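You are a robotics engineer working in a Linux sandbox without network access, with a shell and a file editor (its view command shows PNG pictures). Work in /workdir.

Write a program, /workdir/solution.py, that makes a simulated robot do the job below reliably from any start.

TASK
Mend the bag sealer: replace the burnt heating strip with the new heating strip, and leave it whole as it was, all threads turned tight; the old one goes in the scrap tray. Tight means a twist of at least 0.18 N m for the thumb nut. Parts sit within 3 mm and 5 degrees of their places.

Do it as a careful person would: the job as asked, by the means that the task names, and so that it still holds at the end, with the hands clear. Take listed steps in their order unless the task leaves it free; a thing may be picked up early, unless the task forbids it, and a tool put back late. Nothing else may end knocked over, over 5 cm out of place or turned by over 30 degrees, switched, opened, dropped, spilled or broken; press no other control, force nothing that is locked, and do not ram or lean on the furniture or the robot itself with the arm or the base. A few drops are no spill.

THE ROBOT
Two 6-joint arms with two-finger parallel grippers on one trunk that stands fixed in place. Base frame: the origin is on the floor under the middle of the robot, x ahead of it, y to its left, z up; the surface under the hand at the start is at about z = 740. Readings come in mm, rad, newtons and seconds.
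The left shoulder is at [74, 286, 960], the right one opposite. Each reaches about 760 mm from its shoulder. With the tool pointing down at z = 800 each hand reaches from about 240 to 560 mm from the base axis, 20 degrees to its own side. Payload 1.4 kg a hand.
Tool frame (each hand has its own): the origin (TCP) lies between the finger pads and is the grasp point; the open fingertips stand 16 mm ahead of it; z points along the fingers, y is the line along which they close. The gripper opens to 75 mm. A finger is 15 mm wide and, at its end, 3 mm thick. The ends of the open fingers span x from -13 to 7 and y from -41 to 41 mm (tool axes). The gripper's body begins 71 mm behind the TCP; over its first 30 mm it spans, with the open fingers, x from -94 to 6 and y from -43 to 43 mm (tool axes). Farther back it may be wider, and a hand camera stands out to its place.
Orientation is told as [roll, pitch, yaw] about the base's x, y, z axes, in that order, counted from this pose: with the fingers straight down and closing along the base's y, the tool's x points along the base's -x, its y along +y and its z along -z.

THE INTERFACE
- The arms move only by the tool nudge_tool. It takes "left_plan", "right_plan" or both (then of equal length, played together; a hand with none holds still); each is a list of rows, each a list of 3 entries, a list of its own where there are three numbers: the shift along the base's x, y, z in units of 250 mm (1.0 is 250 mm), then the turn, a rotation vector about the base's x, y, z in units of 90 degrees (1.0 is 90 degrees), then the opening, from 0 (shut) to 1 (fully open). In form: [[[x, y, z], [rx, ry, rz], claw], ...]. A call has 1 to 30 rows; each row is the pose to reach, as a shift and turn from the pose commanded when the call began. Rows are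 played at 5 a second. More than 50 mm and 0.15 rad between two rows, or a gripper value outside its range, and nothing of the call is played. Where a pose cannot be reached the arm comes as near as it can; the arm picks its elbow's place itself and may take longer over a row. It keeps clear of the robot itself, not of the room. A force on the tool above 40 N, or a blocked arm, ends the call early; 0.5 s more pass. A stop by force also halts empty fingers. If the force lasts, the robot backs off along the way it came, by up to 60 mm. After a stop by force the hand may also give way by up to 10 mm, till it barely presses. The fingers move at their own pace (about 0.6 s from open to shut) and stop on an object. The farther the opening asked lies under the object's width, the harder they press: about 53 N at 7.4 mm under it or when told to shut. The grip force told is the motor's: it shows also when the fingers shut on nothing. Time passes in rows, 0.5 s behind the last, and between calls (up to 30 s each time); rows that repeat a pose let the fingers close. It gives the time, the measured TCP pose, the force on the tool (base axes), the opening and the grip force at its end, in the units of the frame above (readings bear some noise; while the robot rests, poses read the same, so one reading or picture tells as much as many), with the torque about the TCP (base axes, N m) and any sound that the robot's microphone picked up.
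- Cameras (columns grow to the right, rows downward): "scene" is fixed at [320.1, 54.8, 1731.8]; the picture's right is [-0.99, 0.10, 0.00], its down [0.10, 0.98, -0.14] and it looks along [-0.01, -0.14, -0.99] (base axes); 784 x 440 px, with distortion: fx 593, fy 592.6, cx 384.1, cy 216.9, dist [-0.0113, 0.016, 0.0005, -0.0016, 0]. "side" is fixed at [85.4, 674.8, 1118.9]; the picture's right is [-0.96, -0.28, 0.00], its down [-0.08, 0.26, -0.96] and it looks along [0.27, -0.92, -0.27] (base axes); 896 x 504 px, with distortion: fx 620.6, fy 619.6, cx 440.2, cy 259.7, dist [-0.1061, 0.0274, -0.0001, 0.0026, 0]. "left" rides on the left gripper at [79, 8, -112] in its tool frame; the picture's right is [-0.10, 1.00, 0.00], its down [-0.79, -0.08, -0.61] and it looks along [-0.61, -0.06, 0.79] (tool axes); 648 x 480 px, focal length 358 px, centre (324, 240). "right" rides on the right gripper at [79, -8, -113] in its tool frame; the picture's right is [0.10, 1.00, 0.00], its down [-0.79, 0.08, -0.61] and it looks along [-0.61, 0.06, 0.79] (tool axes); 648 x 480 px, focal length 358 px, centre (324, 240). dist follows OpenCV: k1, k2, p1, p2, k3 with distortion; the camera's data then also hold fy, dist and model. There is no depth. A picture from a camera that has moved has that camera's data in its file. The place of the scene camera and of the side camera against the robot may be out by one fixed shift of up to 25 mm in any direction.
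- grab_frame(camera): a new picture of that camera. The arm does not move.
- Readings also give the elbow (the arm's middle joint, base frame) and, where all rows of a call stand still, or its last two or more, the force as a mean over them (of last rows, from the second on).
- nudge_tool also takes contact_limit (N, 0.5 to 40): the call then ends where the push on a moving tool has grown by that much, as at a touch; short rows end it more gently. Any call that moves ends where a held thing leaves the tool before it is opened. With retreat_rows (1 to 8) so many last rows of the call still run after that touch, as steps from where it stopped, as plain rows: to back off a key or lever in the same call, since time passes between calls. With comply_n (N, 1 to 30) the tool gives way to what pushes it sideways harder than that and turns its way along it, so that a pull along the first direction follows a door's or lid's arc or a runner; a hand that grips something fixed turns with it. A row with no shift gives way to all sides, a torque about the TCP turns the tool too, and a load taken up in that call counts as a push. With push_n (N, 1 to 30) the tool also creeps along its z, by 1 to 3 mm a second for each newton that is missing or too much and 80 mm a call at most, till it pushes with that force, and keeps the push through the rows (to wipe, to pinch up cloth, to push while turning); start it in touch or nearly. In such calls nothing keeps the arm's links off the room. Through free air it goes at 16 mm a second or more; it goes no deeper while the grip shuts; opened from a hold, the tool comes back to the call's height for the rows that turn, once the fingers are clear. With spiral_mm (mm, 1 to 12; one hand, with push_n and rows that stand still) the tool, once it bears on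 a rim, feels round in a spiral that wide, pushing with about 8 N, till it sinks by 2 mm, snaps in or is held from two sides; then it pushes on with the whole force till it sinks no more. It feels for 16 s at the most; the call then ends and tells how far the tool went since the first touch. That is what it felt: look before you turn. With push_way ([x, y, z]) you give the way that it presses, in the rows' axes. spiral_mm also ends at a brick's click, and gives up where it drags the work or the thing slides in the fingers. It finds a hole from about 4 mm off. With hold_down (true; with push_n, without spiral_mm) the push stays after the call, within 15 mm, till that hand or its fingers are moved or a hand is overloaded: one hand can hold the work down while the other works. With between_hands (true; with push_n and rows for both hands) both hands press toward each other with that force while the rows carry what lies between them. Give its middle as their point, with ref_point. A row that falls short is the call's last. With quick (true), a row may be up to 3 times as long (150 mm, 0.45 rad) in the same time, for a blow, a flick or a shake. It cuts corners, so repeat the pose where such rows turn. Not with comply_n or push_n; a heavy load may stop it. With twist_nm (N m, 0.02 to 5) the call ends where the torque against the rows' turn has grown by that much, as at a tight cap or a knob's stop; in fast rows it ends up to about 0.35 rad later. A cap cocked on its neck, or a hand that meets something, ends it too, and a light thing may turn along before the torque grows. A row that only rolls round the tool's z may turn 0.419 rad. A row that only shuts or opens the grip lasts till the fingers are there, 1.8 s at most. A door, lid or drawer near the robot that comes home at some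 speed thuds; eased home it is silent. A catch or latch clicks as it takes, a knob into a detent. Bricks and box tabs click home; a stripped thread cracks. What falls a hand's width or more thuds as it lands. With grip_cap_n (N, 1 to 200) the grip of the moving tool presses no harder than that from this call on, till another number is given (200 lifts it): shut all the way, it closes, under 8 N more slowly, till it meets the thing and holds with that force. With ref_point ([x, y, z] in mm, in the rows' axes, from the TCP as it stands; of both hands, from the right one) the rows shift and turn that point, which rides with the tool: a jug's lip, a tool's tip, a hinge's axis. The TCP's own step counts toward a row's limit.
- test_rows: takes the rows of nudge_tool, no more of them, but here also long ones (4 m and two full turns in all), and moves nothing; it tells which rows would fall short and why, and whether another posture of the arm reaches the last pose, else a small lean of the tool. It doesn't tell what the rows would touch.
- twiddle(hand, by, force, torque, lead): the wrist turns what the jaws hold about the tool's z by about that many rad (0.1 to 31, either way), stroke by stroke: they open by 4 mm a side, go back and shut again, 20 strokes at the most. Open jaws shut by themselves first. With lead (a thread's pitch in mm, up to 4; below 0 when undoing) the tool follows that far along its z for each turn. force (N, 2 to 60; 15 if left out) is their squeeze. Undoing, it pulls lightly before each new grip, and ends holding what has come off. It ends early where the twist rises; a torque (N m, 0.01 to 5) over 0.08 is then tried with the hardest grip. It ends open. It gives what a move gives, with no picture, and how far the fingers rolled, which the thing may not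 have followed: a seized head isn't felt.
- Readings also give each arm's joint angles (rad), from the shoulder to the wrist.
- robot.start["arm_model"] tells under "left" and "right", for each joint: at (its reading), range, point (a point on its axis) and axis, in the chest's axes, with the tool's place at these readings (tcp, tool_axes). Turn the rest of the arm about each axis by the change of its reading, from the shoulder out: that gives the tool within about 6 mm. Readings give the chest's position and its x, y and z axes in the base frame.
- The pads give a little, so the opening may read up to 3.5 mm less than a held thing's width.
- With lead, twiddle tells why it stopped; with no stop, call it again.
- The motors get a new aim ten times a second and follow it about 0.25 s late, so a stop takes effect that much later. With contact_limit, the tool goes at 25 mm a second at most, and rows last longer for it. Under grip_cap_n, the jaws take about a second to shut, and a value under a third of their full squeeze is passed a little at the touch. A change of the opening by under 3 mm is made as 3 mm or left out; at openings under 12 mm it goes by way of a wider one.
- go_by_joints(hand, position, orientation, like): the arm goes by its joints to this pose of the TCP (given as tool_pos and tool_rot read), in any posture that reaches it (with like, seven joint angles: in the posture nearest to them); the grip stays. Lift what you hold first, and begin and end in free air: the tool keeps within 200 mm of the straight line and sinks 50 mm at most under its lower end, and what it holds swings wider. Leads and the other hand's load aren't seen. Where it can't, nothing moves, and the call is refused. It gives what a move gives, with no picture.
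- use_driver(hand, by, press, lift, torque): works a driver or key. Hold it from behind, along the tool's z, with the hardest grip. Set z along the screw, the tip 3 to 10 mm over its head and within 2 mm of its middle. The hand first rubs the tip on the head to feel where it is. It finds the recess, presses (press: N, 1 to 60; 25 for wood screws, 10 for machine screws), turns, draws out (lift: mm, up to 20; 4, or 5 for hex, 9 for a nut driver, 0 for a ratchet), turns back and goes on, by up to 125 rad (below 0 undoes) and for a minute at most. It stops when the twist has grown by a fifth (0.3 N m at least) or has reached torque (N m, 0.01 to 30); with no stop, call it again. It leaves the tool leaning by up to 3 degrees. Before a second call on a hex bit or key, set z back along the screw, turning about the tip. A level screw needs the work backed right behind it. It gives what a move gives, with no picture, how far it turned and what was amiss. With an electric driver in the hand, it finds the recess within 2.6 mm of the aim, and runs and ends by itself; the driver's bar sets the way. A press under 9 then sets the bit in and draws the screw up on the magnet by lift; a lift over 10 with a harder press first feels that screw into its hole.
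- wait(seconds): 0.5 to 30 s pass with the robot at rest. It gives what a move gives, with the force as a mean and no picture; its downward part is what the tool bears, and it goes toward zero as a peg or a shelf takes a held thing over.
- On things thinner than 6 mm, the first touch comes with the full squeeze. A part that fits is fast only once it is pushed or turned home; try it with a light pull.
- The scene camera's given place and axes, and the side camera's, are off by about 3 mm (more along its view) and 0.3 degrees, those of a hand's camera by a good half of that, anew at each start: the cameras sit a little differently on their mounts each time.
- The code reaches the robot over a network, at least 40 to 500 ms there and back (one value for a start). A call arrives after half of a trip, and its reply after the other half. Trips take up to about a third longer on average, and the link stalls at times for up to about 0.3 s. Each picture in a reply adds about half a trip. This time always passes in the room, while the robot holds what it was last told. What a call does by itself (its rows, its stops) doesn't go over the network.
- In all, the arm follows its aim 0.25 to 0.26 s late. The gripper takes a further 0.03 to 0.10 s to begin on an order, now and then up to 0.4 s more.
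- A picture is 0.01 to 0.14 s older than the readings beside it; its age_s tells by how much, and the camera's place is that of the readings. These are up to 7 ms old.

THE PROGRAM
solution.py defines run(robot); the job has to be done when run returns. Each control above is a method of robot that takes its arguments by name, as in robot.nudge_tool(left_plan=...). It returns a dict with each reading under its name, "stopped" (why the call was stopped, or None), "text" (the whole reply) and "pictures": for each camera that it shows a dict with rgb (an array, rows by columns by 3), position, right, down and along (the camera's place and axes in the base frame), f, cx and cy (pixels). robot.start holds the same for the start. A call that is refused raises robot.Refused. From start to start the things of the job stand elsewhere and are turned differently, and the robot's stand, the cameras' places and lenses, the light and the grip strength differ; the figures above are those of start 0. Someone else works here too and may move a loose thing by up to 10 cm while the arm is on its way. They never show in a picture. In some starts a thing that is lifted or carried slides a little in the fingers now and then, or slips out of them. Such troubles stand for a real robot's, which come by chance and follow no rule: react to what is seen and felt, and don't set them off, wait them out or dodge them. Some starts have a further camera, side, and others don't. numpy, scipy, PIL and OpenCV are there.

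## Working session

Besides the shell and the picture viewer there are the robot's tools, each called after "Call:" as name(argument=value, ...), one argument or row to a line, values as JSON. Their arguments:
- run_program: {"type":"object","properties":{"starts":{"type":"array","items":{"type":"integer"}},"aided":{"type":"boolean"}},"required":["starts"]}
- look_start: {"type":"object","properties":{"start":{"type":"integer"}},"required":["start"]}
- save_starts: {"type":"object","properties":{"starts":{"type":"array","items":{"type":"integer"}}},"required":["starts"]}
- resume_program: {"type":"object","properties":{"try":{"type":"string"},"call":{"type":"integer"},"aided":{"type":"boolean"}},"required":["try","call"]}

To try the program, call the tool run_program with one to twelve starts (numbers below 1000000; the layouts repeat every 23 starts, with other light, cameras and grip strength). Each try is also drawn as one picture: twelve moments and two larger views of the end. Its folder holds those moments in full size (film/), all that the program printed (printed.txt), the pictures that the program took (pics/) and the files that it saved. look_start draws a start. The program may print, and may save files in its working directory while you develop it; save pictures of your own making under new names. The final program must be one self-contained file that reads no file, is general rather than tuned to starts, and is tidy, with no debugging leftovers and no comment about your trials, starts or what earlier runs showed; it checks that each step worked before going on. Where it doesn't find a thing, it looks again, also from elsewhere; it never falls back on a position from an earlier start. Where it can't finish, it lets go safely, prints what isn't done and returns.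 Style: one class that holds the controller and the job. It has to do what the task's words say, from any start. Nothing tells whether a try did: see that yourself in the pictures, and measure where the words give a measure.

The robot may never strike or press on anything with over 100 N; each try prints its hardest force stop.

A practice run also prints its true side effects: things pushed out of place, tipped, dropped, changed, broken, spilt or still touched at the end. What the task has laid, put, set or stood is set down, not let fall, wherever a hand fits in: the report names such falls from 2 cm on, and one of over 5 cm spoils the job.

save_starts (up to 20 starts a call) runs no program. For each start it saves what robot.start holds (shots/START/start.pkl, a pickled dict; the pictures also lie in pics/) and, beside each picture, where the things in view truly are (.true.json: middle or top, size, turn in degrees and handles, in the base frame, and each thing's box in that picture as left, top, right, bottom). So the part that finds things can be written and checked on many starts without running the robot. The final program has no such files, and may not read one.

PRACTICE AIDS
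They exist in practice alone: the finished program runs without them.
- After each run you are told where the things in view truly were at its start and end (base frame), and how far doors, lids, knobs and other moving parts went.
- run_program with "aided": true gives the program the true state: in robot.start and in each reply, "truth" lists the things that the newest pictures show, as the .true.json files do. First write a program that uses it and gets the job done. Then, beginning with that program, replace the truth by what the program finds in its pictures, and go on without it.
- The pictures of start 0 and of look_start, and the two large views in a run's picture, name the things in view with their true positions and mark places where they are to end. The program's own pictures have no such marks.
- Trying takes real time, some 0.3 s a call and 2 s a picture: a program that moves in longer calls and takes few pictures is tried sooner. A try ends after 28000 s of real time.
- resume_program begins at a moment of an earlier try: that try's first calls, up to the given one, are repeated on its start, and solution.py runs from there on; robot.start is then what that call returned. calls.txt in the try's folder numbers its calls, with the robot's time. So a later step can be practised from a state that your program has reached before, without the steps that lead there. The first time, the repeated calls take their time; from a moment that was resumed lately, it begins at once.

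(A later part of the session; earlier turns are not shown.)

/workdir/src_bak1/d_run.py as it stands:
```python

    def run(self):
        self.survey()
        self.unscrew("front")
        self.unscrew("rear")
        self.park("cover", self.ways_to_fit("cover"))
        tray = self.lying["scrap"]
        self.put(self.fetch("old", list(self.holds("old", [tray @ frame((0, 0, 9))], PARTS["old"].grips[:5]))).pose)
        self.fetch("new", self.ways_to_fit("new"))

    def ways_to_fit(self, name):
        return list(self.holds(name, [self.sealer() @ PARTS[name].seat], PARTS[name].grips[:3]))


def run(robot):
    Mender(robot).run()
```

```bash
cd /workdir && cat src/d_run.py
```

```text
    # ------------------------------------------------------------ the whole job

    def is_ready(self):
        """Whether a hand that can fit the new strip can take it where it lies."""
        return self.way_to_take("new", self.ways_to_goal("new")) is not None

    def lay_ready(self):
        self.park("new", self.ways_to_goal("new"))
        if not self.is_ready():
            raise Setback("no hand can bring the new strip to its place")

    def scrap(self):
        """Lay the burnt strip in the scrap tray, which is found again if it has moved meanwhile."""
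        ends = [self.fetch("old", self.ways_to_goal("old"))]
        hand, grip = ends[0].hand, ends[0].grip
        for _ in range(3):
            self.travel(hand, raised(ends[0].pose @ inv(self.held.pose), HOVER))
            if not self.tray_moved("scrap"):
                return self.put(ends[0].pose)
            self.follow_sealer(self.look_over())
            self.find_tray("scrap")
            ends = [end for end in self.ways_to_goal("old") if end.hand == hand and end.grip is grip]
            if not ends:
                break
        raise Setback("the scrap tray has moved")

    def is_scrapped(self):
        if "old" not in self.lying:
            return False
        corners = at(inv(self.lying["scrap"]) @ self.lying["old"], PARTS["old"].hull)
        return np.all(abs(corners[:, :2]) < (162, 57))

    def steps_left(self):
        """What is still to do, in order, as (description, action)."""
        steps = [] if self.surveyed else [("find the things", self.survey)]
        if self.stray:
            steps.append((f"pick up the {PARTS[self.stray].title}", self.recover))
        if self.buried:
            steps.append(("look for the burnt strip under the cover", self.uncover))
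        if "old" in self.fitted:
            if "new" in self.lying and not self.is_ready():
                steps.append(("lay the new strip ready", self.lay_ready))
            steps += [(f"take the {name} nut off", partial(self.unscrew, name)) for name in NUTS if name in self.fitted]
            if "cover" in self.fitted:
                steps.append(("take the cover off", lambda: self.park("cover", self.ways_to_goal("cover"))))
        if not self.is_scrapped():
            steps.append(("lay the burnt strip in the scrap tray", self.scrap))
        steps += [(f"fit the {PARTS[name].title}", partial(self.install, name))
                  for name in ("new", "cover") if name not in self.fitted or "old" in self.fitted]
        return steps + [(f"screw the {name} nut on", partial(self.screw_on, name))
                        for name in NUTS if name not in self.tight]

    def clear_hands(self):
        """Raise the hands out of the work; one that holds no loose part opens first."""
        for hand in SIDE:
            if at(self.tool(hand), TIP)[2] > TABLE + RAIL + 60:
                continue
            if self.held_by(hand):
                self.rise(hand, HOVER, 4.0)
            else:
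                self.set_fingers(hand, max(self.opening[hand], self.state[f"{hand}_grip_width"] + 10))
                self.rise(hand, HOVER, 10.0)

    def set_aside(self):
        """Put the held part down on a free spot."""
        held = self.held
        take = SimpleNamespace(hand=held.hand, grip=inv(held.pose), pose=self.tool(held.hand) @ held.pose)
        self.put(self.way_to_park(held.name, [take])[1])

    def regroup(self):
        """After a setback, free the hands and find the things anew."""
        self.clear_hands()
        self.glance()
        if self.held:
            self.follow_sealer(self.look_over())
            self.set_aside()
        if self.surveyed:
            lost = PARTS.keys() - self.fitted.keys() - self.lying.keys() - {"old"}
            if lost and self.tries > 1:    # it may have toppled
                self.stray = self.stray or min(lost)
            self.find_things()
            if self.tries > 1:
                self.overviews += self.other_views(True)

    def run(self):
        """Work through the steps; after a setback regroup, and go on from the state that is found."""
        trouble = None
        for _ in range(50):
            try:
                if trouble:
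                    self.regroup()
                if self.steps_left():
                    self.steps_left()[0][1]()
                trouble, self.tries = None, 0
                if not self.steps_left():
                    self.find_things()
                    if not self.steps_left():
                        print("The sealer is mended.")
                        return
            except TROUBLES as setback:
                trouble, self.tries = setback, self.tries + 1
                print(f"Setback: {setback}.")
                if self.tries > 10:
                    break
        self.give_up()

    def give_up(self):
        for action in (self.clear_hands, lambda: self.held and self.set_aside(), self.go_home):
            with suppress(*TROUBLES):
                action()
        print("Not done: " + "; ".join(description for description, _ in self.steps_left()) + ".")


def run(robot):
    Mender(robot).run()
```

```bash
cd /workdir && sed -n 1,660p src/c_job.py
```

```text
# ---------------------------------------------------------------- the job

def part(title, pattern, model, half, depth, seat, catch, grips):
    """What is known of a part.

    half: half its length and width; depth: its height; seat: its place on the sealer;
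    catch: how high over its seat it is when a stud begins to enter it.
    """
    is_round, radius = half[0] == half[1], max(half[1], depth / 2)
    xs = np.linspace(radius - half[0], half[0] - radius, 1 if radius == half[0] else 12)
    return SimpleNamespace(
        title=title, model=model, pattern=pattern, round=is_round, half=half, depth=depth, seat=frame(seat),
        catch=catch, grips=grips, opening=37 if half[1] > 12 else min(2 * half[1] + 11, 32),
        hole=np.array([0 if is_round else -STUD_X, 0, -depth / 2]),
        balls=np.array([(x, 0, -depth / 2, radius) for x in xs]),
        hull=box((-half[0], half[0]), (-half[1], half[1]), (-depth, 0)))


def bar_grips(depth):
    """Ways to hold a bar, the best first. Only level ones near its hole at -x can set it on the studs."""
    ways = [(lean, 0) for lean in (0, 10, -10, 20, 30)]
    ways += [(lean, side * tilt) for lean in (0, 20) for tilt in (10, 15, 20, 24, 28) for side in (1, -1)]
    return [hand_pose((x, 0, 2 - depth + 0.12 * abs(tilt)), 0, lean, tilt)
            for x, some in ((35 - STUD_X, ways), (0, ways[:9]), (45, ways[:3])) for lean, tilt in some]


def attitudes(thing, material, colour):
    """The ways in which a part may lie, each described like a part: upright, on its side and on its back."""
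    (a, b), c = thing.half, thing.depth / 2
    side, back = ((c, b), drum(0, a, (-c, c))[:, ::-1]), ((a, b), drum(0, a, (-c, c)))
    if not thing.round:
        side, back = ((a, c), box((-a, a), (-c, c), (-b, b))), ((a, b), box((-a, a), (-b, b), (-c, c)))
    ways = [thing]
    for half, corners in (side, back):
        depth = np.ptp(corners[:, 2])
        grips = [hand_pose((0, 0, -depth / 2), 0, lean) @ frame((0, 0, 4)) for lean in (-10, 25, -30, 40, 10)]
        pattern, model = slab(material, *half, 10, thing.pattern.cell), contour_model(corners - depth / 2 * UP, colour)
        ways.append(part(thing.title, pattern, model, half, depth, (0, 0, 0), 0,
                         grips if thing.round else bar_grips(min(depth, 14))))
    return ways


def locate_part(view, thing, guess, spread, about, span, swing):
    """As locate. A flat nut has no turn to tell; one on its side has another outline at each, so several are tried."""
    if thing.half[0] > 20:
        return locate(view, thing.model, guess, spread, about, span, swing)
    yaws, spin = ([0], 0.01) if thing.round else (np.arange(0, 180, 36) * DEG, 90)
    return max((locate(view, thing.model, guess @ flat((0, 0, 0), yaw), (*spread[:5], spin), about, span)
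                for yaw in yaws), key=lambda found: found.share)


def hinged(hole, tilt, yaw):
    """The turn of a part about its hole that lifts its far end and swings it sideways."""
    return frame(hole, turn([0, 0, yaw]) @ turn([0, -tilt, 0])) @ frame(-hole)


def sloped(point, yaw, slope):
    """The pose of a part whose x rises at that angle."""
    return flat(point, yaw) @ frame(axes=turn([0, -slope, 0]))


def aligned(pose, other):
    """Of a symmetric part's two equal poses, the one whose x points more like the other's."""
    return pose @ flat((0, 0, 0), np.pi * (pose[:3, 0] @ other[:3, 0] < 0))


def is_tilted(tool):
    return abs(tool[2, 1]) > 7 * DEG


def lead(angle):
    return PITCH * angle / (2 * np.pi)


def nut_grip(lean, tilt=0):
    return hand_pose((-1, 0, 5 * np.sin(lean * DEG) + 0.12 * abs(tilt) - 10.5), 0, lean, tilt)


TURNING_GRIPS = [nut_grip(lean) for lean in (15, 10, 20, 25, 5, 30, 0, 35)]
NUT_GRIPS = TURNING_GRIPS + [nut_grip(42), nut_grip(-15)] + [    # the further ones get a nut out of a corner
    nut_grip(lean, side * tilt) for tilt in (12, 20) for lean in (40, 25, 10) for side in (1, -1)]
PARTS = dict(
    old=part("burnt strip", PATTERNS["old"], old_strip_model, (118, 7), 9, (0, 0, 9), 21, bar_grips(9)),
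    new=part("new strip", PATTERNS["new"], new_strip_model, (118, 7), 9, (0, 0, 9), 21, bar_grips(9)),
    cover=part("strip cover", PATTERNS["cover"], cover_model, (123, 12), 11, (0, 0, 12), 12.5, bar_grips(11)),
    rear=part("rear nut", PATTERNS["nut"], nut_model, (13, 13), 14, (-STUD_X, 0, 26), 9.5, NUT_GRIPS),
    front=part("front nut", PATTERNS["nut"], nut_model, (13, 13), 14, (STUD_X, 0, 26), 9.5, NUT_GRIPS))
ATTITUDES = {name: attitudes(PARTS[name], *looks) for name, looks in dict(
    old=("burnt", DARK), new=("cream", CREAM), cover=("steel", ANY), rear=("dark", DARK), front=("dark", DARK)).items()}
NUTS = ("front", "rear")
HOMES = dict(left=[hand_pose((230, 400, 975), 0.4)],    # the first hides least; the last is safest from the lever
             right=[hand_pose((x, y, 975), yaw) for x, y, yaw in ((235, -340, 0), (215, -280, 0.6), (195, -220, 0.6))])
HOVER, OVER_STUDS = 28.0, 42.0
BACK = frame((0, 0, -50))    # a tool pose drawn back from what it holds
SINK = 12.0                  # how far a hole is sent down over the top of its stud
TIGHT = 0.33                 # N m; well over the twist asked, since friction blurs the reading
WORK_AREA = (375, -50), (245, 590)    # its middle, and half its depth and width
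TRAYS = ("spares", "scrap")
TRAY_WALLS = ([((-160, y - 2, -4), (160, y + 2, 12)) for y in (-53, 53)]
              + [((x - 2, -55, -4), (x + 2, 55, 12)) for x in (-158, 158)])
SCRAP_SPOTS = ((0, 0, 0), (0, 20, 0), (0, -20, 0), (0, 0, 10), (0, 0, -10),    # x, y and degrees in the tray
               (20, 20, 0), (20, -20, 0), (-20, 20, 0), (-20, -20, 0))


class Setback(Exception):
    """A step went wrong and can be tried again."""


TROUBLES = Setback, ValueError, cv2.error    # the last two come of a picture that gives nothing to work on


class Mender:
    """The controller and the job."""

    def __init__(self, robot):
        self.robot, self.state = robot, robot.start
        self.opening = dict(left=75.0, right=75.0)
        self.sent = {hand: self.reading(hand) for hand in SIDE}    # the reading that the last command stands for
        self.camera = {hand: inv(self.reading(hand)) @ make_view(robot.start["pictures"][hand]).pose for hand in SIDE}
        self.mount = {hand: np.zeros(3) for hand in SIDE}    # how far each hand's camera sits from its given place
        self.correction = np.eye(4)                          # from the scene camera's given place to its true one
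        self.anchor = None                                   # the sealer's pose when that was last worked out
        # Each arm's joint offsets, then the sealer's x, y and yaw, with their covariance.
        self.belief = np.zeros(15)
        self.doubt = np.diag(np.r_[np.tile([1.2, 1.5, 1.8, 2.5, 1.5, 3.0], 2) * DEG, 0, 0, 0] ** 2)
        self.waiting = {hand: arm_balls(hand, HOMES[hand][0], 75) for hand in SIDE}    # each arm when it is at home
        self.parts = dict(PARTS)                             # each part in its present attitude
        self.lying = {}                                      # poses of the trays and of the loose parts
        self.fitted = {"old": 0.0, "cover": 0.0, "rear": 0.0, "front": 0.0}    # each one's height over its seat
        self.tight = set()                                   # the nuts that have been put back and tightened
        self.held = None
        self.stray = None                                    # a part that has slipped and lies where it fell
        self.buried = False                                  # whether the burnt strip may lie under the loose cover
        self.last = {}                                       # where each loose part was last seen or held
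        self.searched = []                                   # where a close look didn't find the fallen part
        self.reserved = {}                                   # spots kept free for bars that are still on the sealer
        self.overviews = []
        self.surveyed = False
        self.tries = 0                                       # how often the present step has gone wrong

    # ------------------------------------------------------------ where the hands and the things are

    def reading(self, hand):
        axes = Rotation.from_euler("xyz", self.state[f"{hand}_tool_rot"]).as_matrix() @ DOWN
        return frame(self.state[f"{hand}_tool_pos"], axes)

    def bent(self, hand, reading, belief=None):
        first = 0 if hand == "left" else 6
        return bend(hand, reading, (self.belief if belief is None else belief)[first:first + 6])

    def tool(self, hand):
        reading = self.reading(hand)
        return self.bent(hand, reading) @ reading

    def aim(self, hand):
        return self.bent(hand, self.sent[hand]) @ self.sent[hand]

    def as_read(self, hand, pose):
        return inv(self.bent(hand, inv(self.bent(hand, pose)) @ pose)) @ pose

    def sealer(self, belief=None):
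        x, y, yaw = (self.belief if belief is None else belief)[12:]
        return flat((x, y, TABLE + RAIL), yaw)

    def place_of(self, name):
        if name in self.fitted:
            return raised(self.sealer() @ self.parts[name].seat, self.fitted[name])
        return self.lying[name]

    def sealer_blocks(self):
        sealer = self.sealer()
        return [(sealer, (-188, -43, -RAIL), (132, 43, -2)), (sealer, (-110, 0, -65), (60, 54, -25)),
                (sealer, (-194, -32, 0), (-152, 32, 50)),
                (sealer @ frame((-172, 0, 37), turn([0, 40 * DEG, 0])), (-340, -26, -24), (0, 26, 26))]

    def blocks(self, but=(), studs=False):
        """What stands in the way, the table first, apart from the parts named."""
        parts = [name for name in [*self.fitted, *self.lying] if name in PARTS and name not in but]
        return ([(np.eye(4), (0, -900, 0), (1000, 900, TABLE - 2))] + self.sealer_blocks()
                + [(self.place_of(name), self.parts[name].hull[0], self.parts[name].hull[-1]) for name in parts]
                + [(self.lying[tray], low, high) for tray in TRAYS if tray in self.lying for low, high in TRAY_WALLS]
                + [(self.sealer(), (x - 3, -3, 0), (x + 3, 3, STUD_TOP)) for x in (-STUD_X, STUD_X) if studs])

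    def room(self, hand, pose, opening, blocks, held=None):
        """How far the arm, and a part that it holds, keep from the things at a pose; below 0 where it can't get."""
        ease = linkage(hand, pose)[2]
        if ease < -25:
            return ease
        reading = self.as_read(hand, pose)
        own, other = arm_balls(hand, reading, opening), self.waiting[OTHER[hand]]
        apart = (cdist(own[:, :3], other[:, :3]) - own[:, 3:] - other[:, 3]).min()
        ease = min(linkage(hand, reading)[2], gap(own[:-5], BODY) - 2 * min(self.tries, 2), apart - 15)
        room = ease if ease < 0 else gap(arm_balls(hand, pose, opening), blocks)
        if held:
            balls = np.vstack([self.parts[held.name].balls + (shift, 0, 0, 0) for shift in held.shifts])
            balls[:, :3] = at(pose @ held.pose, balls[:, :3])
            room = min(room, gap(balls, blocks + BODY) + 4)
        return room

    def held_by(self, hand):
        return self.held if self.held and self.held.hand == hand else None

    # ------------------------------------------------------------ moving

    def play(self, hand, poses, openings=None, touching=False, **options):
        """Take a hand through poses, five a second. Returns why the robot stopped, if it did.

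        What the hand falls short in free air is made up for from the next move on: wholly after a
        long move, where it is sag, and in part after a short one, where it is mostly friction.
        """
        openings = np.broadcast_to(self.opening[hand] if openings is None else openings, len(poses))
        self.opening[hand] = float(openings[-1])
        for first in range(0, len(poses), 22):
            sent, aims = self.sent[hand], [self.as_read(hand, pose) for pose in poses[first:first + 22]]
            steps = [step_to(sent, aim) for aim in aims]
            rows = [[(step[:3] / 250).tolist(), (step[3:] / (90 * DEG)).tolist(), float(opening) / 75]
                    for step, opening in zip(steps, openings[first:])]
            try:
                self.state = self.robot.nudge_tool(**{f"{hand}_plan": rows}, **options)
            except self.robot.Refused as refusal:
                raise Setback(f"the {hand} arm refused a move: {refusal}") from refusal
            share = np.r_[np.full(3, min(1, 0.4 + np.linalg.norm(steps[-1][:3]) / 120)), 1, 1, 1]
            share = 1 if self.state["stopped"] else 0 if touching else share
            self.sent[hand] = stepped(aims[-1], share * step_to(aims[-1], self.reading(hand)))
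            if self.state["stopped"] or np.linalg.norm(step_to(aims[-1], self.reading(hand))[:3]) > 25:
                break
        self.check_grip()
        return self.state["stopped"]

    def check_grip(self):
        if self.held and self.state[f"{self.held.hand}_grip_width"] < 2 * self.parts[self.held.name].half[1] - 6.5:
            self.last[self.held.name] = self.tool(self.held.hand) @ self.held.pose
            self.stray, self.held = self.held.name, None
            self.lying.pop(self.stray, None)
            raise Setback(f"the {self.parts[self.stray].title} slipped out of the fingers")

    def go(self, hand, pose, opening=None, step=35.0, **options):
        return self.play(hand, between(self.aim(hand), pose, step) + [pose], opening, **options)

    def off(self, hand, pose):
        """From the fingertips to where they would be at a pose."""
        return at(pose, TIP) - at(self.tool(hand), TIP)

    def settle(self, hand, pose, within, opening=None, step=12.0):
        for _ in range(4):
            self.go(hand, pose, opening, step)
            if np.linalg.norm(self.off(hand, pose)[:2]) < within:
                break

    def set_fingers(self, hand, opening):
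        self.play(hand, [self.aim(hand)] * 3, opening, True)

    def rise(self, hand, height, step):
        """Raise a hand from where it is; close to the robot's body, also away from that."""
        tool = self.tool(hand)
        self.go(hand, frame((0.5 * height * (tool[0, 3] < 205), 0, height)) @ tool, step=step)

    def aloft(self, hand, pose):
        """The pose lifted over the sealer, clear of the robot's stand, and drawn in as far as the arm needs."""
        height = max(0, TABLE + RAIL + 70 - at(pose, TIP)[2])
        pose = frame((0.2 * height * (pose[0, 3] < 205), 0, height)) @ pose
        inward = np.array([60, 300 * SIDE[hand], pose[2, 3]]) - pose[:3, 3]
        ways = [frame(inward * k / np.linalg.norm(inward)) @ pose for k in range(0, 120, 10)]
        return next((way for way in ways if linkage(hand, self.as_read(hand, way))[2] > 0), pose)

    def route(self, hand, start, goal, opening, held):
        """The shortest way through free air that has room, else the roomiest one, as poses; or None."""
< truncated lines 270-387 >
... @ np.linalg.solve(slopes @ self.doubt @ slopes.T + noise, now) > 30:
            self.doubt[12:, 12:] += np.diag([20, 20, 5 * DEG]) ** 2
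        gain = self.doubt @ slopes.T @ np.linalg.inv(slopes @ self.doubt @ slopes.T + noise)
        self.belief -= gain @ now
        self.doubt -= gain @ slopes @ self.doubt
        self.aim_view(view)
        return self.bent(hand, view.reading) @ as_read

    def match_part(self, view, name, guess, span):
        """Fit a part that lies near the guess, by the end that is under the hand.

        A fallen one may lie aslant. The bare outline of a toppled one tells little of its
        distance, so it is kept at the height and slope of the guess.
        """
        thing = self.parts[name]
        about = (min(0, 28 - thing.half[0]), 0, 0)
        slack = (8, 10, 5) if name == self.stray else (2.5, 0.6, 0.6)
        found = locate_part(view, thing, guess, (15, 15, *slack, 5), about, span, span // 4)
        if thing is not PARTS[name]:
            pose, eye = guess @ flat((0, 0, 0), yaw_of(found.pose) - yaw_of(guess)), view.pose[:3, 3]
            ray, offset = at(found.pose, about) - eye, at(pose, about) - eye
            found.pose = frame(ray * offset[2] / ray[2] - offset) @ pose
        return found

    def see_part(self, view, name, guess):
        for span in (8, 30):
            found = self.match_part(view, name, guess, span)
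            if found.share > 0.6:
                return found.pose
        raise Setback(f"the {self.parts[name].title} isn't where it was")

    def see_held(self, view):
        """Measure how the part sits in the fingers, and hide it from what else is sought in the view.

        It is taken to sit about as it was grasped, unless a pose further from that fits clearly better.
        Tells whether it was found.
        """
        held, thing = self.held, self.parts[self.held.name]
        guess, about = view.tool @ held.grasped, at(inv(held.grasped), TIP)
        priors = ([(1.5, 0.6, 1, 1, 1.5, 0.01), (6, 0.8, 5, 2, 15, 0.01)] if thing.round else
                  [(3, 0.5, 1.5, 1.5, 1.2, 0.3), (15, 0.6, 4, 2, 10, 0.6)])
        found, slid = (locate(view, thing.model, guess, spread, about, 2 * spread[0]) for spread in priors)
        if slid.share > max(found.share + 0.1, 0.55):
            found, held.grasped = slid, inv(view.tool) @ slid.pose
        if found.share > 0.45:
            held.pose = inv(view.tool) @ found.pose
        view.blind |= shade(view, [at(view.tool @ held.pose, drum(0, 13, (-14, 0)) if thing.round else thing.hull)])
        return found.share > 0.45

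    def look_at(self, end, height=45, swing=0, inward=0):
        """A view of the sealer's front or rear end, by the hand on that side."""
        hand, nut = "left" if end == "front" else "right", at(self.sealer(), self.parts[end].seat[:3, 3])
        yaw = np.arctan2(nut[1] - 300 * SIDE[hand], nut[0] - 60)
        for back in range(inward, 200, 10):
            way = hand_pose(nut + height * UP - back * turn([0, 0, yaw])[:, 0], yaw - swing * DEG * SIDE[hand], 15)
            if self.room(hand, way, 75, self.blocks()) > 15:
                self.travel(hand, way, 75)
                return self.look(hand)
        raise Setback(f"the sealer's {end} end is out of reach")

    def look_down(self):
        """The scene camera's view, with the arms and what they hold marked as hidden."""
        view = make_view(self.robot.grab_frame(camera="scene")["pictures"]["scene"])
        view.pose = self.correction @ view.pose
        for hand in SIDE:
            balls = arm_balls(hand, self.tool(hand), 75)
            view.blind |= shade(view, [ball[:3] + box(*[(-ball[3], ball[3])] * 3) for ball in balls])
        if self.held:
            view.blind |= shade(view, [at(self.tool(self.held.hand) @ self.held.pose, self.parts[self.held.name].hull)])
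        return view

    def other_views(self, moving):
        """Further views of the table: the scene camera's again and, if they may move, the hands' from above it."""
        yield self.look_down()
        for hand in SIDE if moving else ():
            for x, y in ((270, 420), (290, 250), (290, 80), (430, 250), (430, 80), (400, -80)):
                station = hand_pose((x, y * SIDE[hand], 930), np.arctan2((y - 300) * SIDE[hand], x - 60), 20)
                if self.room(hand, station, 75, self.blocks()) > 25:
                    self.travel(hand, station, 75)
                    yield self.look(hand)

    def spot_sealer(self, view, shown=0.0):
        """The sealer's pose in a view of the table that shows at least that share of it, or None."""
        yaws = np.arange(0, 360, 4) * DEG
        for place in search(view, PATTERNS["sealer"], TABLE + RAIL, (450, -100), (200, 280), yaws):
            found = locate(view, self.sealer_edges(), place, (10, 10, 12, 0.3, 0.3, 3), span=10, swing=3)
            if found.share > 0.4 and found.visible > shown:
                return found.pose
        return None

    def spot_tray(self, view, name):
        """A tray's pose in a view of the table, or None."""
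        places = search(view, PATTERNS[name], TABLE + 12, (370, 0), (230, 420), np.arange(0, 180, 2) * DEG)
        return raised(places[0], -8) if places else None

    def tray_moved(self, name):
        """Whether a tray's colour shows beside the place where it was."""
        tray = self.lying[name]
        places, maps, seen = top_view(self.look_down(), TABLE + 10, tray[:2, 3], 300, 5)
        beyond = (abs(at(inv(tray), places)[..., :2]) - (160, 55)).max(-1)
        return (maps[PATTERNS[name].zones[0][0]] * seen)[(beyond > 12) & (beyond < 110)].sum() * 5 ** 2 > 1000

    def floor_at(self, point):
        """The height of what a loose part lies on there."""
        trays = [self.lying[name] for name in TRAYS if name in self.lying]
        return TABLE + 4 * any(np.all(abs(at(inv(tray), point)[:2]) < (160, 55)) for tray in trays)

    def rest(self, name, pose):
        """How a loose part comes to lie at about that pose, on whatever is under it."""
        thing = self.parts[name]
        xs = np.linspace(-1, 1, 61) * (1 if thing.round else thing.half[0])
        points = at(pose, np.outer(xs, (1, 0, 0)))
        tops = np.full(len(xs), self.floor_at(pose[:3, 3]))
        for block, low, high in self.blocks([name]):
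            local = at(inv(block), points)[:, :2]
            under = np.all((local > low[:2]) & (local < high[:2]), axis=1) & (block[2, 2] > 0.99)
            tops[under] = np.maximum(tops[under], block[2, 3] + high[2])
        slope = 0 if thing.round else min(np.linspace(-0.6, 0.6, 121), key=lambda slope: (tops - slope * xs).max())
        foot = *pose[:2, 3], (tops - slope * xs).max()
        return sloped(foot, yaw_of(pose), np.arctan(slope)) @ frame(thing.depth * UP)

    def trust(self, name, found):
        """How much a match of a part in its present attitude counts, from 0 to 1.

        A toppled one is a bare outline: the rail's edges look like that of a bar, a stud and many a
        shadow like that of a nut.
        """
        thing, pose = self.parts[name], inv(self.sealer()) @ found.pose
        share = found.share * min(1, 2.5 * found.visible)
        if thing is PARTS[name]:
            return share
        if name in NUTS:
            return (share - 0.15 * (not thing.round)) * (np.hypot(abs(pose[0, 3]) - STUD_X, pose[1, 3]) > 12)
        return share / 2 if RAIL + pose[2, 3] - thing.depth > 12 and abs(pose[1, 0]) < 3 * DEG else share

    def spot_part(self, view, name):
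        """What may be a loose part in a view of the table; of like ones, that nearest to where it was scores best.

        One that has fallen may also lean on the sealer or lie on it, and needn't be upright.
        """
        fallen, attitude = name == self.stray, self.parts[name]
        others = [at(self.place_of(other), thing.hull) for other, thing in self.parts.items()
                  if other in self.lying or other in self.fitted and thing.round] + self.searched * fallen
        body = [at(pose, box(*zip(low, high))) for pose, low, high in self.sealer_blocks()]
        matches = []
        for thing, height in product(ATTITUDES[name], (2, RAIL / 2, RAIL + 5)) if fallen else [(attitude, 2)]:
            self.parts[name] = thing
            hidden = shade(view, others + body[0 if height == 2 else 2:], 0)
            open_view = SimpleNamespace(**{**vars(view), "blind": view.blind | hidden})
            for place in search(open_view, thing.pattern, TABLE + height + thing.depth, *WORK_AREA,
                                [0] if thing.round else np.arange(0, 180, max(2, 200 // thing.half[0])) * DEG):
                guess = self.rest(name, place)
                if abs(guess[2, 3] - place[2, 3]) < 25:
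                    found = locate_part(open_view, thing, guess, (5, 5, 0.5, 0.1, 0.1, 2), (0, 0, 0), 6, 2)
                    share = self.trust(name, found)
                    distance = np.linalg.norm((found.pose - self.last.get(name, found.pose))[:2, 3])
                    if share > (0.6 if thing.round else 0.35):
                        matches.append(SimpleNamespace(
                            thing=thing, pose=found.pose, sure=share > 0.55 and distance < 140,
                            score=share + 0.3 * (thing is PARTS[name]) - 0.12 * np.log(10 + distance)))
        self.parts[name] = attitude
        return matches

    def find_part(self, name):
        """Find a loose part. A weak match, or one far from where it lay, counts only once all views are tried."""
        if name in self.lying:
            self.last[name] = self.lying.pop(name)
        matches = []
        for view in chain(self.overviews, self.other_views(True)):
            matches += self.spot_part(view, name)
            if any(match.sure for match in matches):
                break
        if not matches:
            self.searched = []
            raise Setback(f"the {self.parts[name].title} isn't to be seen")
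        best = max(matches, key=lambda match: (match.sure, match.score))
        self.parts[name], self.lying[name] = best.thing, aligned(best.pose, self.last.get(name, best.pose))

    def find_tray(self, name):
        self.lying[name] = self.seek(f"{name} tray", lambda view: self.spot_tray(view, name))

    def seek(self, title, spot, moving=True):
        """A thing's pose, from the first view in which that function spots it."""
        for view in chain(self.overviews, self.other_views(moving)):
            pose = spot(view)
            if pose is not None:
                return pose
        raise Setback(f"the {title} isn't to be seen")

    def look_over(self):
        """With both hands out of the way, take each camera's view of the table. Returns the sealer's pose there."""
        self.go_home()
        self.overviews = [self.look_down()] + [self.look(hand) for hand in SIDE]
        return self.seek("sealer", self.spot_sealer, False)

    def follow_sealer(self, seen):
        """Take over the sealer's pose as seen from above, if it differs from the one last worked out."""
        ends = box((-STUD_X, STUD_X), (0,), (0,))
        if self.anchor is None or abs(at(seen, ends) - at(self.anchor, ends))[:, :2].max() > 6:
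            self.anchor, self.belief[12:] = None, (*seen[:2, 3], yaw_of(seen))
            self.doubt[12:, 12:] += np.diag([25, 25, DEG]) ** 2

    def glance(self):
        """Take over the sealer's pose from the scene camera, if the arms don't hide it."""
        seen = self.spot_sealer(self.look_down(), 0.5)
        if seen is not None:
            self.follow_sealer(seen)

    def find_sealer(self):
        """Find the sealer, and by it the scene camera's place.

        At first, and after it has moved, close looks at both its ends tell how the arms are off.
        """
        seen = self.look_over()
        self.follow_sealer(seen)
        if self.anchor is None:
            for end in NUTS:
                self.see_sealer(self.look_at(end, 70, 15 * (self.tries % 3), 30 + 10 * (self.tries % 4)), 60)
                self.see_sealer(self.look_at(end, 45, 35 - 10 * (self.tries % 4)), 32)
            seen = self.look_over()
        self.anchor = self.sealer()
        change = self.anchor @ inv(level(seen, (0, 0, 0)))
        self.correction, self.overviews[0].pose = change @ self.correction, change @ self.overviews[0].pose

    def find_things(self):
        """Find the sealer, the trays and the loose parts anew."""
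        self.find_sealer()
        for name in TRAYS:
            self.find_tray(name)
        for name in sorted(PARTS.keys() - self.fitted.keys(), key=lambda name: (name == self.stray, name)):
            if not (name == "old" and self.buried):
                self.find_part(name)
        if self.stray in NUTS:    # it may have fallen back onto its stud
            seat = self.sealer() @ self.parts[self.stray].seat
            if np.linalg.norm((self.lying[self.stray] - seat)[:3, 3]) < 9:
                del self.lying[self.stray]
                self.fitted[self.stray], self.stray = THREAD, None

    def survey(self):
        """Find the things, and learn how the cameras and the arms are off."""
        for hand in SIDE:
            self.go(hand, HOMES[hand][-1], 75)
        self.glance()
        self.go_home()
        for hand in SIDE:
            self.find_mount(hand)
        self.find_things()
        self.surveyed = True

    # ------------------------------------------------------------ planning

    def hover(self, name, pose):
        """How high a part has to be over that pose to be carried freely."""
        return OVER_STUDS if pose[2, 3] > TABLE + RAIL and not self.parts[name].round else HOVER

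    def room_at_part(self, hand, name, pose, grip, opening):
        """The room that a hand has around a part and above it, the table apart; none if it can't see it from there."""
        eye = (raised(pose @ grip, HOVER) @ self.camera[hand])[:3, 3]
        near_end = at(grip, TIP) * (1, 0, 0) - (min(40, self.parts[name].half[0]), 0, 0)
        if behind_stand(eye, at(pose, near_end) - eye):
            return -50
        blocks = self.blocks(PARTS if pose[2, 3] > TABLE + RAIL else [name], name == self.stray)[1:]
        room, above = self.room(hand, pose @ grip, opening, blocks), raised(pose @ grip, self.hover(name, pose))
        return room if room < 0 else min(room, self.room(hand, above, opening, blocks))

    def way_to_hold(self, hand, name, pose, grip, margin=1.5):
        """Of the equal turns of a part at a pose, a roomy one in which the hand can hold it by that grip, or None.

        The cover is kept the same way round unless that leaves hardly any room.
        """
        ways, best = [pose @ flat((0, 0, 0), np.pi * k) for k in (0, 1)], None
        if self.parts[name].round:
            yaw = np.arctan2(pose[1, 3] - 300 * SIDE[hand], pose[0, 3] - 60)
            ways = [flat(pose[:3, 3], yaw + k * DEG) for k in (0, 20, -20, 40, -40, 60, -60, 80, -80, 100, -100)]
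```

```bash
cd /workdir && cat src/b_arm.py && sed -n 1,120p src/a_vision.py
```

```text
# ---------------------------------------------------------------- the arms

SIDE = {"left": 1, "right": -1}
OTHER = {"left": "right", "right": "left"}
TIP = np.array([2.0, 0.0, 16.0])          # the middle between the fingertips, in the tool frame
DOWN = np.diag([-1.0, 1.0, -1.0])
BODY = [(np.eye(4), (-200, -600, 792), (160, 600, 839))] + [
    (frame((60, 300 * side, 0)), (-50, -60, 0), (70, 60, 1020)) for side in (1, -1)]
STAND = (168, 862), (164, 792), (140, TABLE)    # x and z of the edges of the robot's stand and of the table under it


def hand_pose(tip, yaw, lean=0.0, tilt=0.0):
    """The tool with its fingertips at a point; they lean away from the camera and tilt sideways (degrees)."""
    axes = turn([0, 0, yaw]) @ turn([tilt * DEG, 0, 0]) @ turn([0, -lean * DEG, 0]) @ DOWN
    return frame(tip, axes) @ frame(-TIP)


def raised(pose, height):
    return frame(height * UP) @ pose


def step_to(start, goal):
    """The shift and the turn, along and about the base's axes, from one pose to another."""
    return np.r_[goal[:3, 3] - start[:3, 3], turn_of(goal[:3, :3] @ start[:3, :3].T)]


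def stepped(pose, step):
    return frame(pose[:3, 3] + step[:3], turn(step[3:]) @ pose[:3, :3])


def between(start, goal, pace=35.0):
    """Poses on the straight way from one pose to another."""
    step = step_to(start, goal)
    count = max(1, int(np.ceil(max(np.linalg.norm(step[:3]) / pace, np.linalg.norm(step[3:]) / 0.13))))
    return [stepped(start, step * i / count) for i in range(1, count + 1)]


def random_poses(hand, count, seed):
    """Tool poses scattered over the near part of the table."""
    draws = np.random.default_rng(seed).uniform((180, -50, 800, -1.7, -5), (380, 520, 980, 1.7, 25), (count, 5))
    return [hand_pose((x, y * SIDE[hand], z), yaw + np.arctan2((y - 300) * SIDE[hand], x - 60), lean)
            for x, y, z, yaw, lean in draws]


def detour(start, goal, is_free, targets):
    """The stops on a free way to a goal, or None: a tree grows from each end toward the targets, till they meet."""
    def grow(tree, target):
        path = min(tree, key=lambda path: np.linalg.norm((path[-1] - target) * (70, 70, 70, 1)))
        poses = between(path[-1], target, 15)
        free = list(takewhile(is_free, poses))
        tree += [path + [pose] for pose in free[::-3]]
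        return path + free[-1:], len(free) == len(poses)

    def shortened(stops):
        if len(stops) < 3:
            return stops[1:]
        skip = next((k for k in range(len(stops) - 1, 1, -1) if all(map(is_free, between(stops[0], stops[k], 15)))), 1)
        return [stops[skip]] + shortened(stops[skip:])

    trees = [[start]], [[goal]]
    for count, target in enumerate(targets):
        first, _ = grow(trees[count % 2], target)
        second, met = grow(trees[1 - count % 2], first[-1])
        if met:
            return shortened((first + second[-2::-1])[::-1 if count % 2 else 1])
    return None


def linkage(hand, pose):
    """The arm at a tool pose: a point on each joint's axis, the axes, and about how many mm it keeps off its limits."""
    x, z = pose[:3, 0], pose[:3, 2]
    base, wrist = np.array([60.0, 300 * SIDE[hand], 960]), at(pose, (-43.8, 0, -166.4))
    out, across, _ = turn([0, 0, np.arctan2(*(wrist - base)[1::-1])]).T
    pitch = np.arctan2(z @ out, z[2]) % (2 * np.pi)
    shoulder, crook = base + 20 * out, wrist - 74 * (np.sin(pitch) * out + np.cos(pitch) * UP)
    stretch = np.linalg.norm(crook - shoulder)
    knee = np.arccos(np.clip((stretch ** 2 - 264 ** 2 - 252.2 ** 2) / (2 * 264 * 252.2), -1, 1))
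    upper = (np.arctan2((crook - shoulder) @ out, crook[2] - 960)
             - np.arctan2(252.2 * np.sin(knee), 264 + 252.2 * np.cos(knee)))
    elbow = shoulder + 264 * (np.sin(upper) * out + np.cos(upper) * UP)
    sway = np.cos(pitch) * out - np.sin(pitch) * UP
    roll = np.arctan2(-sway @ pose[:3, 1], sway @ x)
    angles = 2.7 - knee, 1.46 - abs(pitch - upper - knee - 0.24), np.arccos(abs(z @ across)) - 0.15, 1.97 - abs(roll)
    ease = min(503 - stretch, 200 * min(angles))
    return np.array([base, shoulder, elbow, crook, wrist, wrist]), np.array([UP, across, across, across, sway, z]), ease


def bend(hand, pose, offsets):
    """What takes a pose as the motors read it to the true one, when the joints are off by these angles."""
    points, axes, _ = linkage(hand, pose)
    whole = np.eye(4)
    for point, axis, angle in zip(points, axes, offsets):
        swing = turn(axis * angle)
        whole = whole @ frame(point - swing @ point, swing)
    return whole


def behind_stand(eye, rays):
    """Which rays from a camera run into the robot's stand, or pass the table's edge."""
    slope = rays[..., 0] / np.maximum(-rays[..., 2], 1e-6)
    return np.any([eye[0] + slope * max(0, eye[2] - z) < x for x, z in STAND], axis=0)


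def arm_balls(hand, pose, opening):
    """Balls (x, y, z, radius) that fill the hand and the arm."""
    finger = np.array([(2, -2, 10, 5), (0, 4, -12, 9), (-25, 2, -14, 7), (0, 12, -32, 11), (-48, 5, -32, 9),
                       (0, 21, -52, 13), (-45, 14, -55, 13), (-84, 6, -55, 12)], float) + (0, opening / 2, 0, 0)
    half = np.vstack([finger, (0, 31, -80, 18), (-84, 31, -80, 18)])
    balls = np.vstack([half, half * (1, -1, 1, 1), (79, 0, -112, 34), (35, 0, -112, 15), (-44, 0, -110, 40)])
    balls[:, :3] = at(pose, balls[:, :3])
    (_, _, elbow, crook, wrist, _), axes, _ = linkage(hand, pose)
    links = [wrist, wrist - 45 * axes[4], crook - 25 * axes[4], *np.linspace(crook, elbow, 4, endpoint=False)]
    return np.vstack([balls, np.column_stack([links, np.full(len(links), 42.0)])])


def gap(balls, blocks):
    """The least distance between balls and blocks (pose, low corner, high corner); one for each set of balls."""
    least = np.inf
    for pose, low, high in blocks:
        local = at(inv(pose), balls[..., :3])
        out = np.maximum(low - local, local - high)
        apart = np.linalg.norm(np.maximum(out, 0), axis=-1) + np.minimum(out.max(-1), 0) - balls[..., 3]
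        least = np.minimum(least, apart.min(-1))
    return least
"""Replace the heating strip of an impulse bag sealer with two soft arms.

Poses are 4 x 4 matrices in the base frame, in mm. A part's own frame lies in the
middle of its top face, x along the part; the sealer's lies on its rail, x away from
the hinge.
"""
from contextlib import suppress
from functools import partial
from itertools import chain, islice, product, takewhile, tee
from types import SimpleNamespace

import cv2
import numpy as np
from scipy.spatial.distance import cdist
from scipy.spatial.transform import Rotation

DEG = np.pi / 180
UP = np.array([0.0, 0.0, 1.0])

# Sizes of the things.
TABLE = 740.0
RAIL = 77.0                  # the sealer's rail over the table
STUD_X, STUD_TOP = 108.0, 22.0
PITCH, THREAD = 0.8, 5.2     # a nut comes off its thread this high over its seat

# Weights of red, green, blue and the brightest of them that are higher inside an edge than outside it.
METAL, BLUE, BRASS, BROWN = (1, 0, -0.5, 0), (-1, 0, 1, 0), (0.5, 0.5, -1, 0), (1, 0, -1, 0)
CREAM, RIBBON, EYELET, DARK = (1, 0.3, -1, 0), (-1, -0.3, 1, 0), (0, 0, -1, 0), (0, 0, 0, -1)
ANY = (0, 0, 0, 0)           # an edge that may show as any change of colour


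# ---------------------------------------------------------------- geometry

def turn(vector):
    return cv2.Rodrigues(np.array(vector, float))[0]


def turn_of(matrix):
    return Rotation.from_matrix(matrix).as_rotvec()


def frame(point=(0, 0, 0), axes=None):
    pose = np.eye(4)
    pose[:3, 3] = point
    if axes is not None:
        pose[:3, :3] = axes
    return pose


def flat(point, yaw):
    return frame(point, turn([0, 0, yaw]))


def inv(pose):
    return frame(-pose[:3, :3].T @ pose[:3, 3], pose[:3, :3].T)


def at(pose, points):
    return np.asarray(points, float) @ pose[:3, :3].T + pose[:3, 3]


def twist(pose):
    return np.r_[pose[:3, 3], turn_of(pose[:3, :3])]


def yaw_of(pose):
    return np.arctan2(pose[1, 0], pose[0, 0])


def level(pose, about):
    """The level pose that agrees with a slightly tilted one at a point of its own."""
    return flat(at(pose, about), yaw_of(pose)) @ frame(np.negative(about))


def wrap(angle):
    return (angle + np.pi) % (2 * np.pi) - np.pi


def ramp(value, low, high):
    return np.clip((value - low) / (high - low), 0, 1).astype(np.float32)


def box(xs, ys, zs):
    return np.array([(x, y, z) for x in xs for y in ys for z in zs], float)


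def drum(x, radius, zs):
    return np.array([(x + radius * np.cos(a), radius * np.sin(a), z)
                     for a in np.arange(12) * 30 * DEG for z in zs])


# ---------------------------------------------------------------- pictures

def make_view(picture):
    """A picture with its colour cast and brightness evened out, and its camera."""
    rgb = np.asarray(picture["rgb"], np.float32)
    some = rgb[::4, ::4].reshape(-1, 3)
    some = some[(np.ptp(some, axis=1) < 0.25 * some.max(1)) & (some.max(1) < 245)]
    grey = np.median(some[some.sum(1) >= np.median(some.sum(1))], axis=0)
    rgb = cv2.GaussianBlur(rgb * (160 / grey).astype(np.float32), (0, 0), 0.7)
    axes = np.column_stack([picture["right"], picture["down"], picture["along"]])
    return SimpleNamespace(
        rgb=rgb, tones=np.dstack([rgb, rgb.max(-1)]),
        pose=frame(picture["position"], Rotation.from_matrix(axes).as_matrix()),
        focal=np.array([picture["f"], picture.get("fy", picture["f"])]),
        centre=np.array([picture["cx"], picture["cy"]]) - 0.5,
        dist=picture.get("dist"),
        blind=np.pad(np.zeros(np.subtract(rgb.shape[:2], 12), np.uint8), 6, constant_values=1))


def project(view, points):
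    local = at(inv(view.pose), points)
    xy = local[..., :2] / np.maximum(local[..., 2:], 1.0)
    if view.dist is not None:
        k1, k2, p1, p2, k3 = view.dist
        xy = np.clip(xy, -1.3, 1.3)
        x, y, r2 = xy[..., 0], xy[..., 1], (xy ** 2).sum(-1)
        gain = 1 + k1 * r2 + k2 * r2 ** 2 + k3 * r2 ** 3
        xy = np.stack([x * gain + 2 * p1 * x * y + p2 * (r2 + 2 * x * x),
                       y * gain + 2 * p2 * x * y + p1 * (r2 + 2 * y * y)], -1)
```

```bash
cd /workdir && sed -n 268,390p src/c_job.py
```

```text
    def route(self, hand, start, goal, opening, held):
        """The shortest way through free air that has room, else the roomiest one, as poses; or None."""
        blocks = self.blocks([held.name] if held else [], True)
        room = partial(self.room, hand, opening=opening, blocks=blocks, held=held)

        def wanted(pose):
            """The hand strays by a centimetre on its way, but hardly when it goes straight up or down."""
            return min(22, *(there + 0.6 * np.linalg.norm(step_to(end, pose) * (1, 1, 0, 60, 60, 60))
                             for end, there in ends))

        side, ends = SIDE[hand], [(end, room(end) - 2) for end in (start, goal)]
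        least, up, over = min(0, ends[0][1]), self.aloft(hand, start), self.aloft(hand, goal)
        inward = flat((60, 300 * side, 0), -0.4 * side) @ frame((-60, -300 * side, 0))
        hubs = [hand_pose((x, y, 930), yaw)
                for x, y in ((310, 150 * side), (300, 300 * side), (330, 0), self.belief[12:14])
                for yaw in (-0.5 * side, yaw_of(goal) + np.pi, yaw_of(start) + np.pi)]
        hubs += [inward @ up, inward @ over]
        best = (-np.inf, None)
        for stops in [[goal], [up, goal], [over, goal], [up, over, goal]] + [[up, hub, over, goal] for hub in hubs]:
            rooms = np.array([(room(pose), wanted(pose)) for leg in zip([start] + stops, stops)
                              for pose in between(*leg, 15)])
            spare = (rooms[:, 0] - rooms[:, 1]).min()
            if rooms[:, 0].min() > least and spare > best[0] + 1:
                best = spare, stops
            if best[0] >= 0:
                break
        stops = best[1]
        if best[0] < -8 and ends[1][1] > least - 2:
            targets = random_poses(hand, 200, self.tries)
            stops = detour(start, goal, lambda pose: room(pose) > max(least, wanted(pose) - 8), targets) or stops
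        return stops and [pose for leg in zip([start] + stops, stops) for pose in between(*leg) + [leg[1]]]

    def travel(self, hand, goal, opening=None, alone=True):
        """Take a hand to a pose through free air; alone, once the other one is out of the way."""
        if alone:
            self.go_home([OTHER[hand]])
        if opening and opening < self.opening[hand] - 10:
            self.set_fingers(hand, opening)
        held = self.held_by(hand)
        width = 2 * self.parts[held.name].half[1] if held else opening or self.opening[hand]
        poses = self.route(hand, self.aim(hand), goal, width, held)
        if not poses:
            raise Setback(f"no free way for the {hand} hand")
        if self.play(hand, poses, opening) or np.linalg.norm(self.off(hand, goal)) > 20:
            raise Setback(f"the {hand} arm was stopped on its way")

    def home(self, hand):
        """Where a hand waits: turned and shifted as far as it, and what it holds, need to clear the sealer's lever."""
        room = partial(self.room, hand, opening=75, blocks=self.sealer_blocks(), held=self.held_by(hand))
        ways = [stepped(home, np.r_[0, 0, 0, yaw * UP]) for home in HOMES[hand] for yaw in (0, 0.6, -0.6, 1.2, -1.2)]
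        return ways[0] if room(ways[0]) > 30 else max(ways, key=lambda way: min(room(way), 30))

    def go_home(self, hands=SIDE):
        for hand in hands:
            home = self.home(hand)
            self.waiting[hand] = arm_balls(hand, home, 75)
            if np.linalg.norm(self.off(hand, home)) > 30:
                self.travel(hand, home, alone=False)

    def lower(self, hand, pose):
        """Go down to a pose, pressing with a few newtons at most. Returns how far above it the hand came to rest."""
        extra = 0
        for _ in range(3):
            self.go(hand, raised(pose, -extra), step=4.0, touching=True, contact_limit=15)
            above = -self.off(hand, pose)[2]
            if above < 1.8 or extra >= 8:
                break
            extra = min(8, extra + above)
        return above

    # ------------------------------------------------------------ seeing

    def look(self, hand):
        view = make_view(self.robot.grab_frame(camera=hand)["pictures"][hand])
        view.hand, view.reading = hand, view.pose @ inv(self.camera[hand])
        self.aim_view(view)
        view.blind |= shade(view, [at(view.tool, hull) for hull in finger_hulls(self.state[f"{hand}_grip_width"])], 3)
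        view.blind |= behind_stand(view.pose[:3, 3], rays_of(view))
        return view

    def aim_view(self, view):
        view.tool = self.bent(view.hand, view.reading) @ view.reading
        view.pose = view.tool @ frame(self.mount[view.hand]) @ self.camera[view.hand]

    def find_mount(self, hand):
        """Measure how the hand's camera sits, by where it sees the open fingertips."""
        view = make_view(self.robot.grab_frame(camera=hand)["pictures"][hand])
        view.pose = self.camera[hand]
        model = finger_model(self.state[f"{hand}_grip_width"])
        found = locate(view, model, np.eye(4), (2, 2, 2, 0.01, 0.01, 0.01), span=4)
        if found.share > 0.3:
            self.mount[hand] = -found.pose[:3, 3]

    def sealer_edges(self):
        bar = next((name for name in ("cover", "new", "old") if name in self.fitted), None)
        return sealer_model(bar, {end: 26 + self.fitted[name] if name in self.fitted else None
                                  for end, name in ((-1, "rear"), (1, "front"))}, "old" in self.fitted)

    def see_sealer(self, view, span=8):
        """Find the sealer in a hand's view and learn the arm's offsets from it. Returns its pose in that view."""
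        guess, hand = self.sealer(), view.hand
        about = np.array([np.clip(at(inv(guess), view.tool[:3, 3])[0], -STUD_X, STUD_X), 0, 0])
        few_edges = "cover" in self.fitted and "old" not in self.fitted
        spread = (15, 15, 0.5, 0.2, 0.2, 4) if few_edges else (15, 15, 6, 3, 3, 4)
        found = locate(view, self.sealer_edges(), guess, spread, about, span, min(span // 5, 8))
        if found.share < 0.6:
            if span < 30:
                return self.see_sealer(view, 32)
            raise Setback("the sealer isn't where it was")
        as_read = inv(self.bent(hand, view.reading)) @ found.pose

        def miss(belief):
            seen = self.bent(hand, view.reading, belief) @ as_read
            return twist(frame(-about) @ inv(self.sealer(belief)) @ seen @ frame(about))

        now = miss(self.belief)
        slopes = np.column_stack([(miss(self.belief + 1e-5 * e) - now) / 1e-5 for e in np.eye(15)])
        noise = found.doubt + np.diag(np.r_[0.6, 0.6, 0.8, np.full(3, 0.25 * DEG)] ** 2)
        self.doubt += np.diag(np.r_[np.full(12, 0.03 * DEG), 0.2, 0.2, 0.05 * DEG] ** 2)
        if now @ np.linalg.solve(slopes @ self.doubt @ slopes.T + noise, now) > 30:
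            self.doubt[12:, 12:] += np.diag([20, 20, 5 * DEG]) ** 2
        gain = self.doubt @ slopes.T @ np.linalg.inv(slopes @ self.doubt @ slopes.T + noise)
        self.belief -= gain @ now
```

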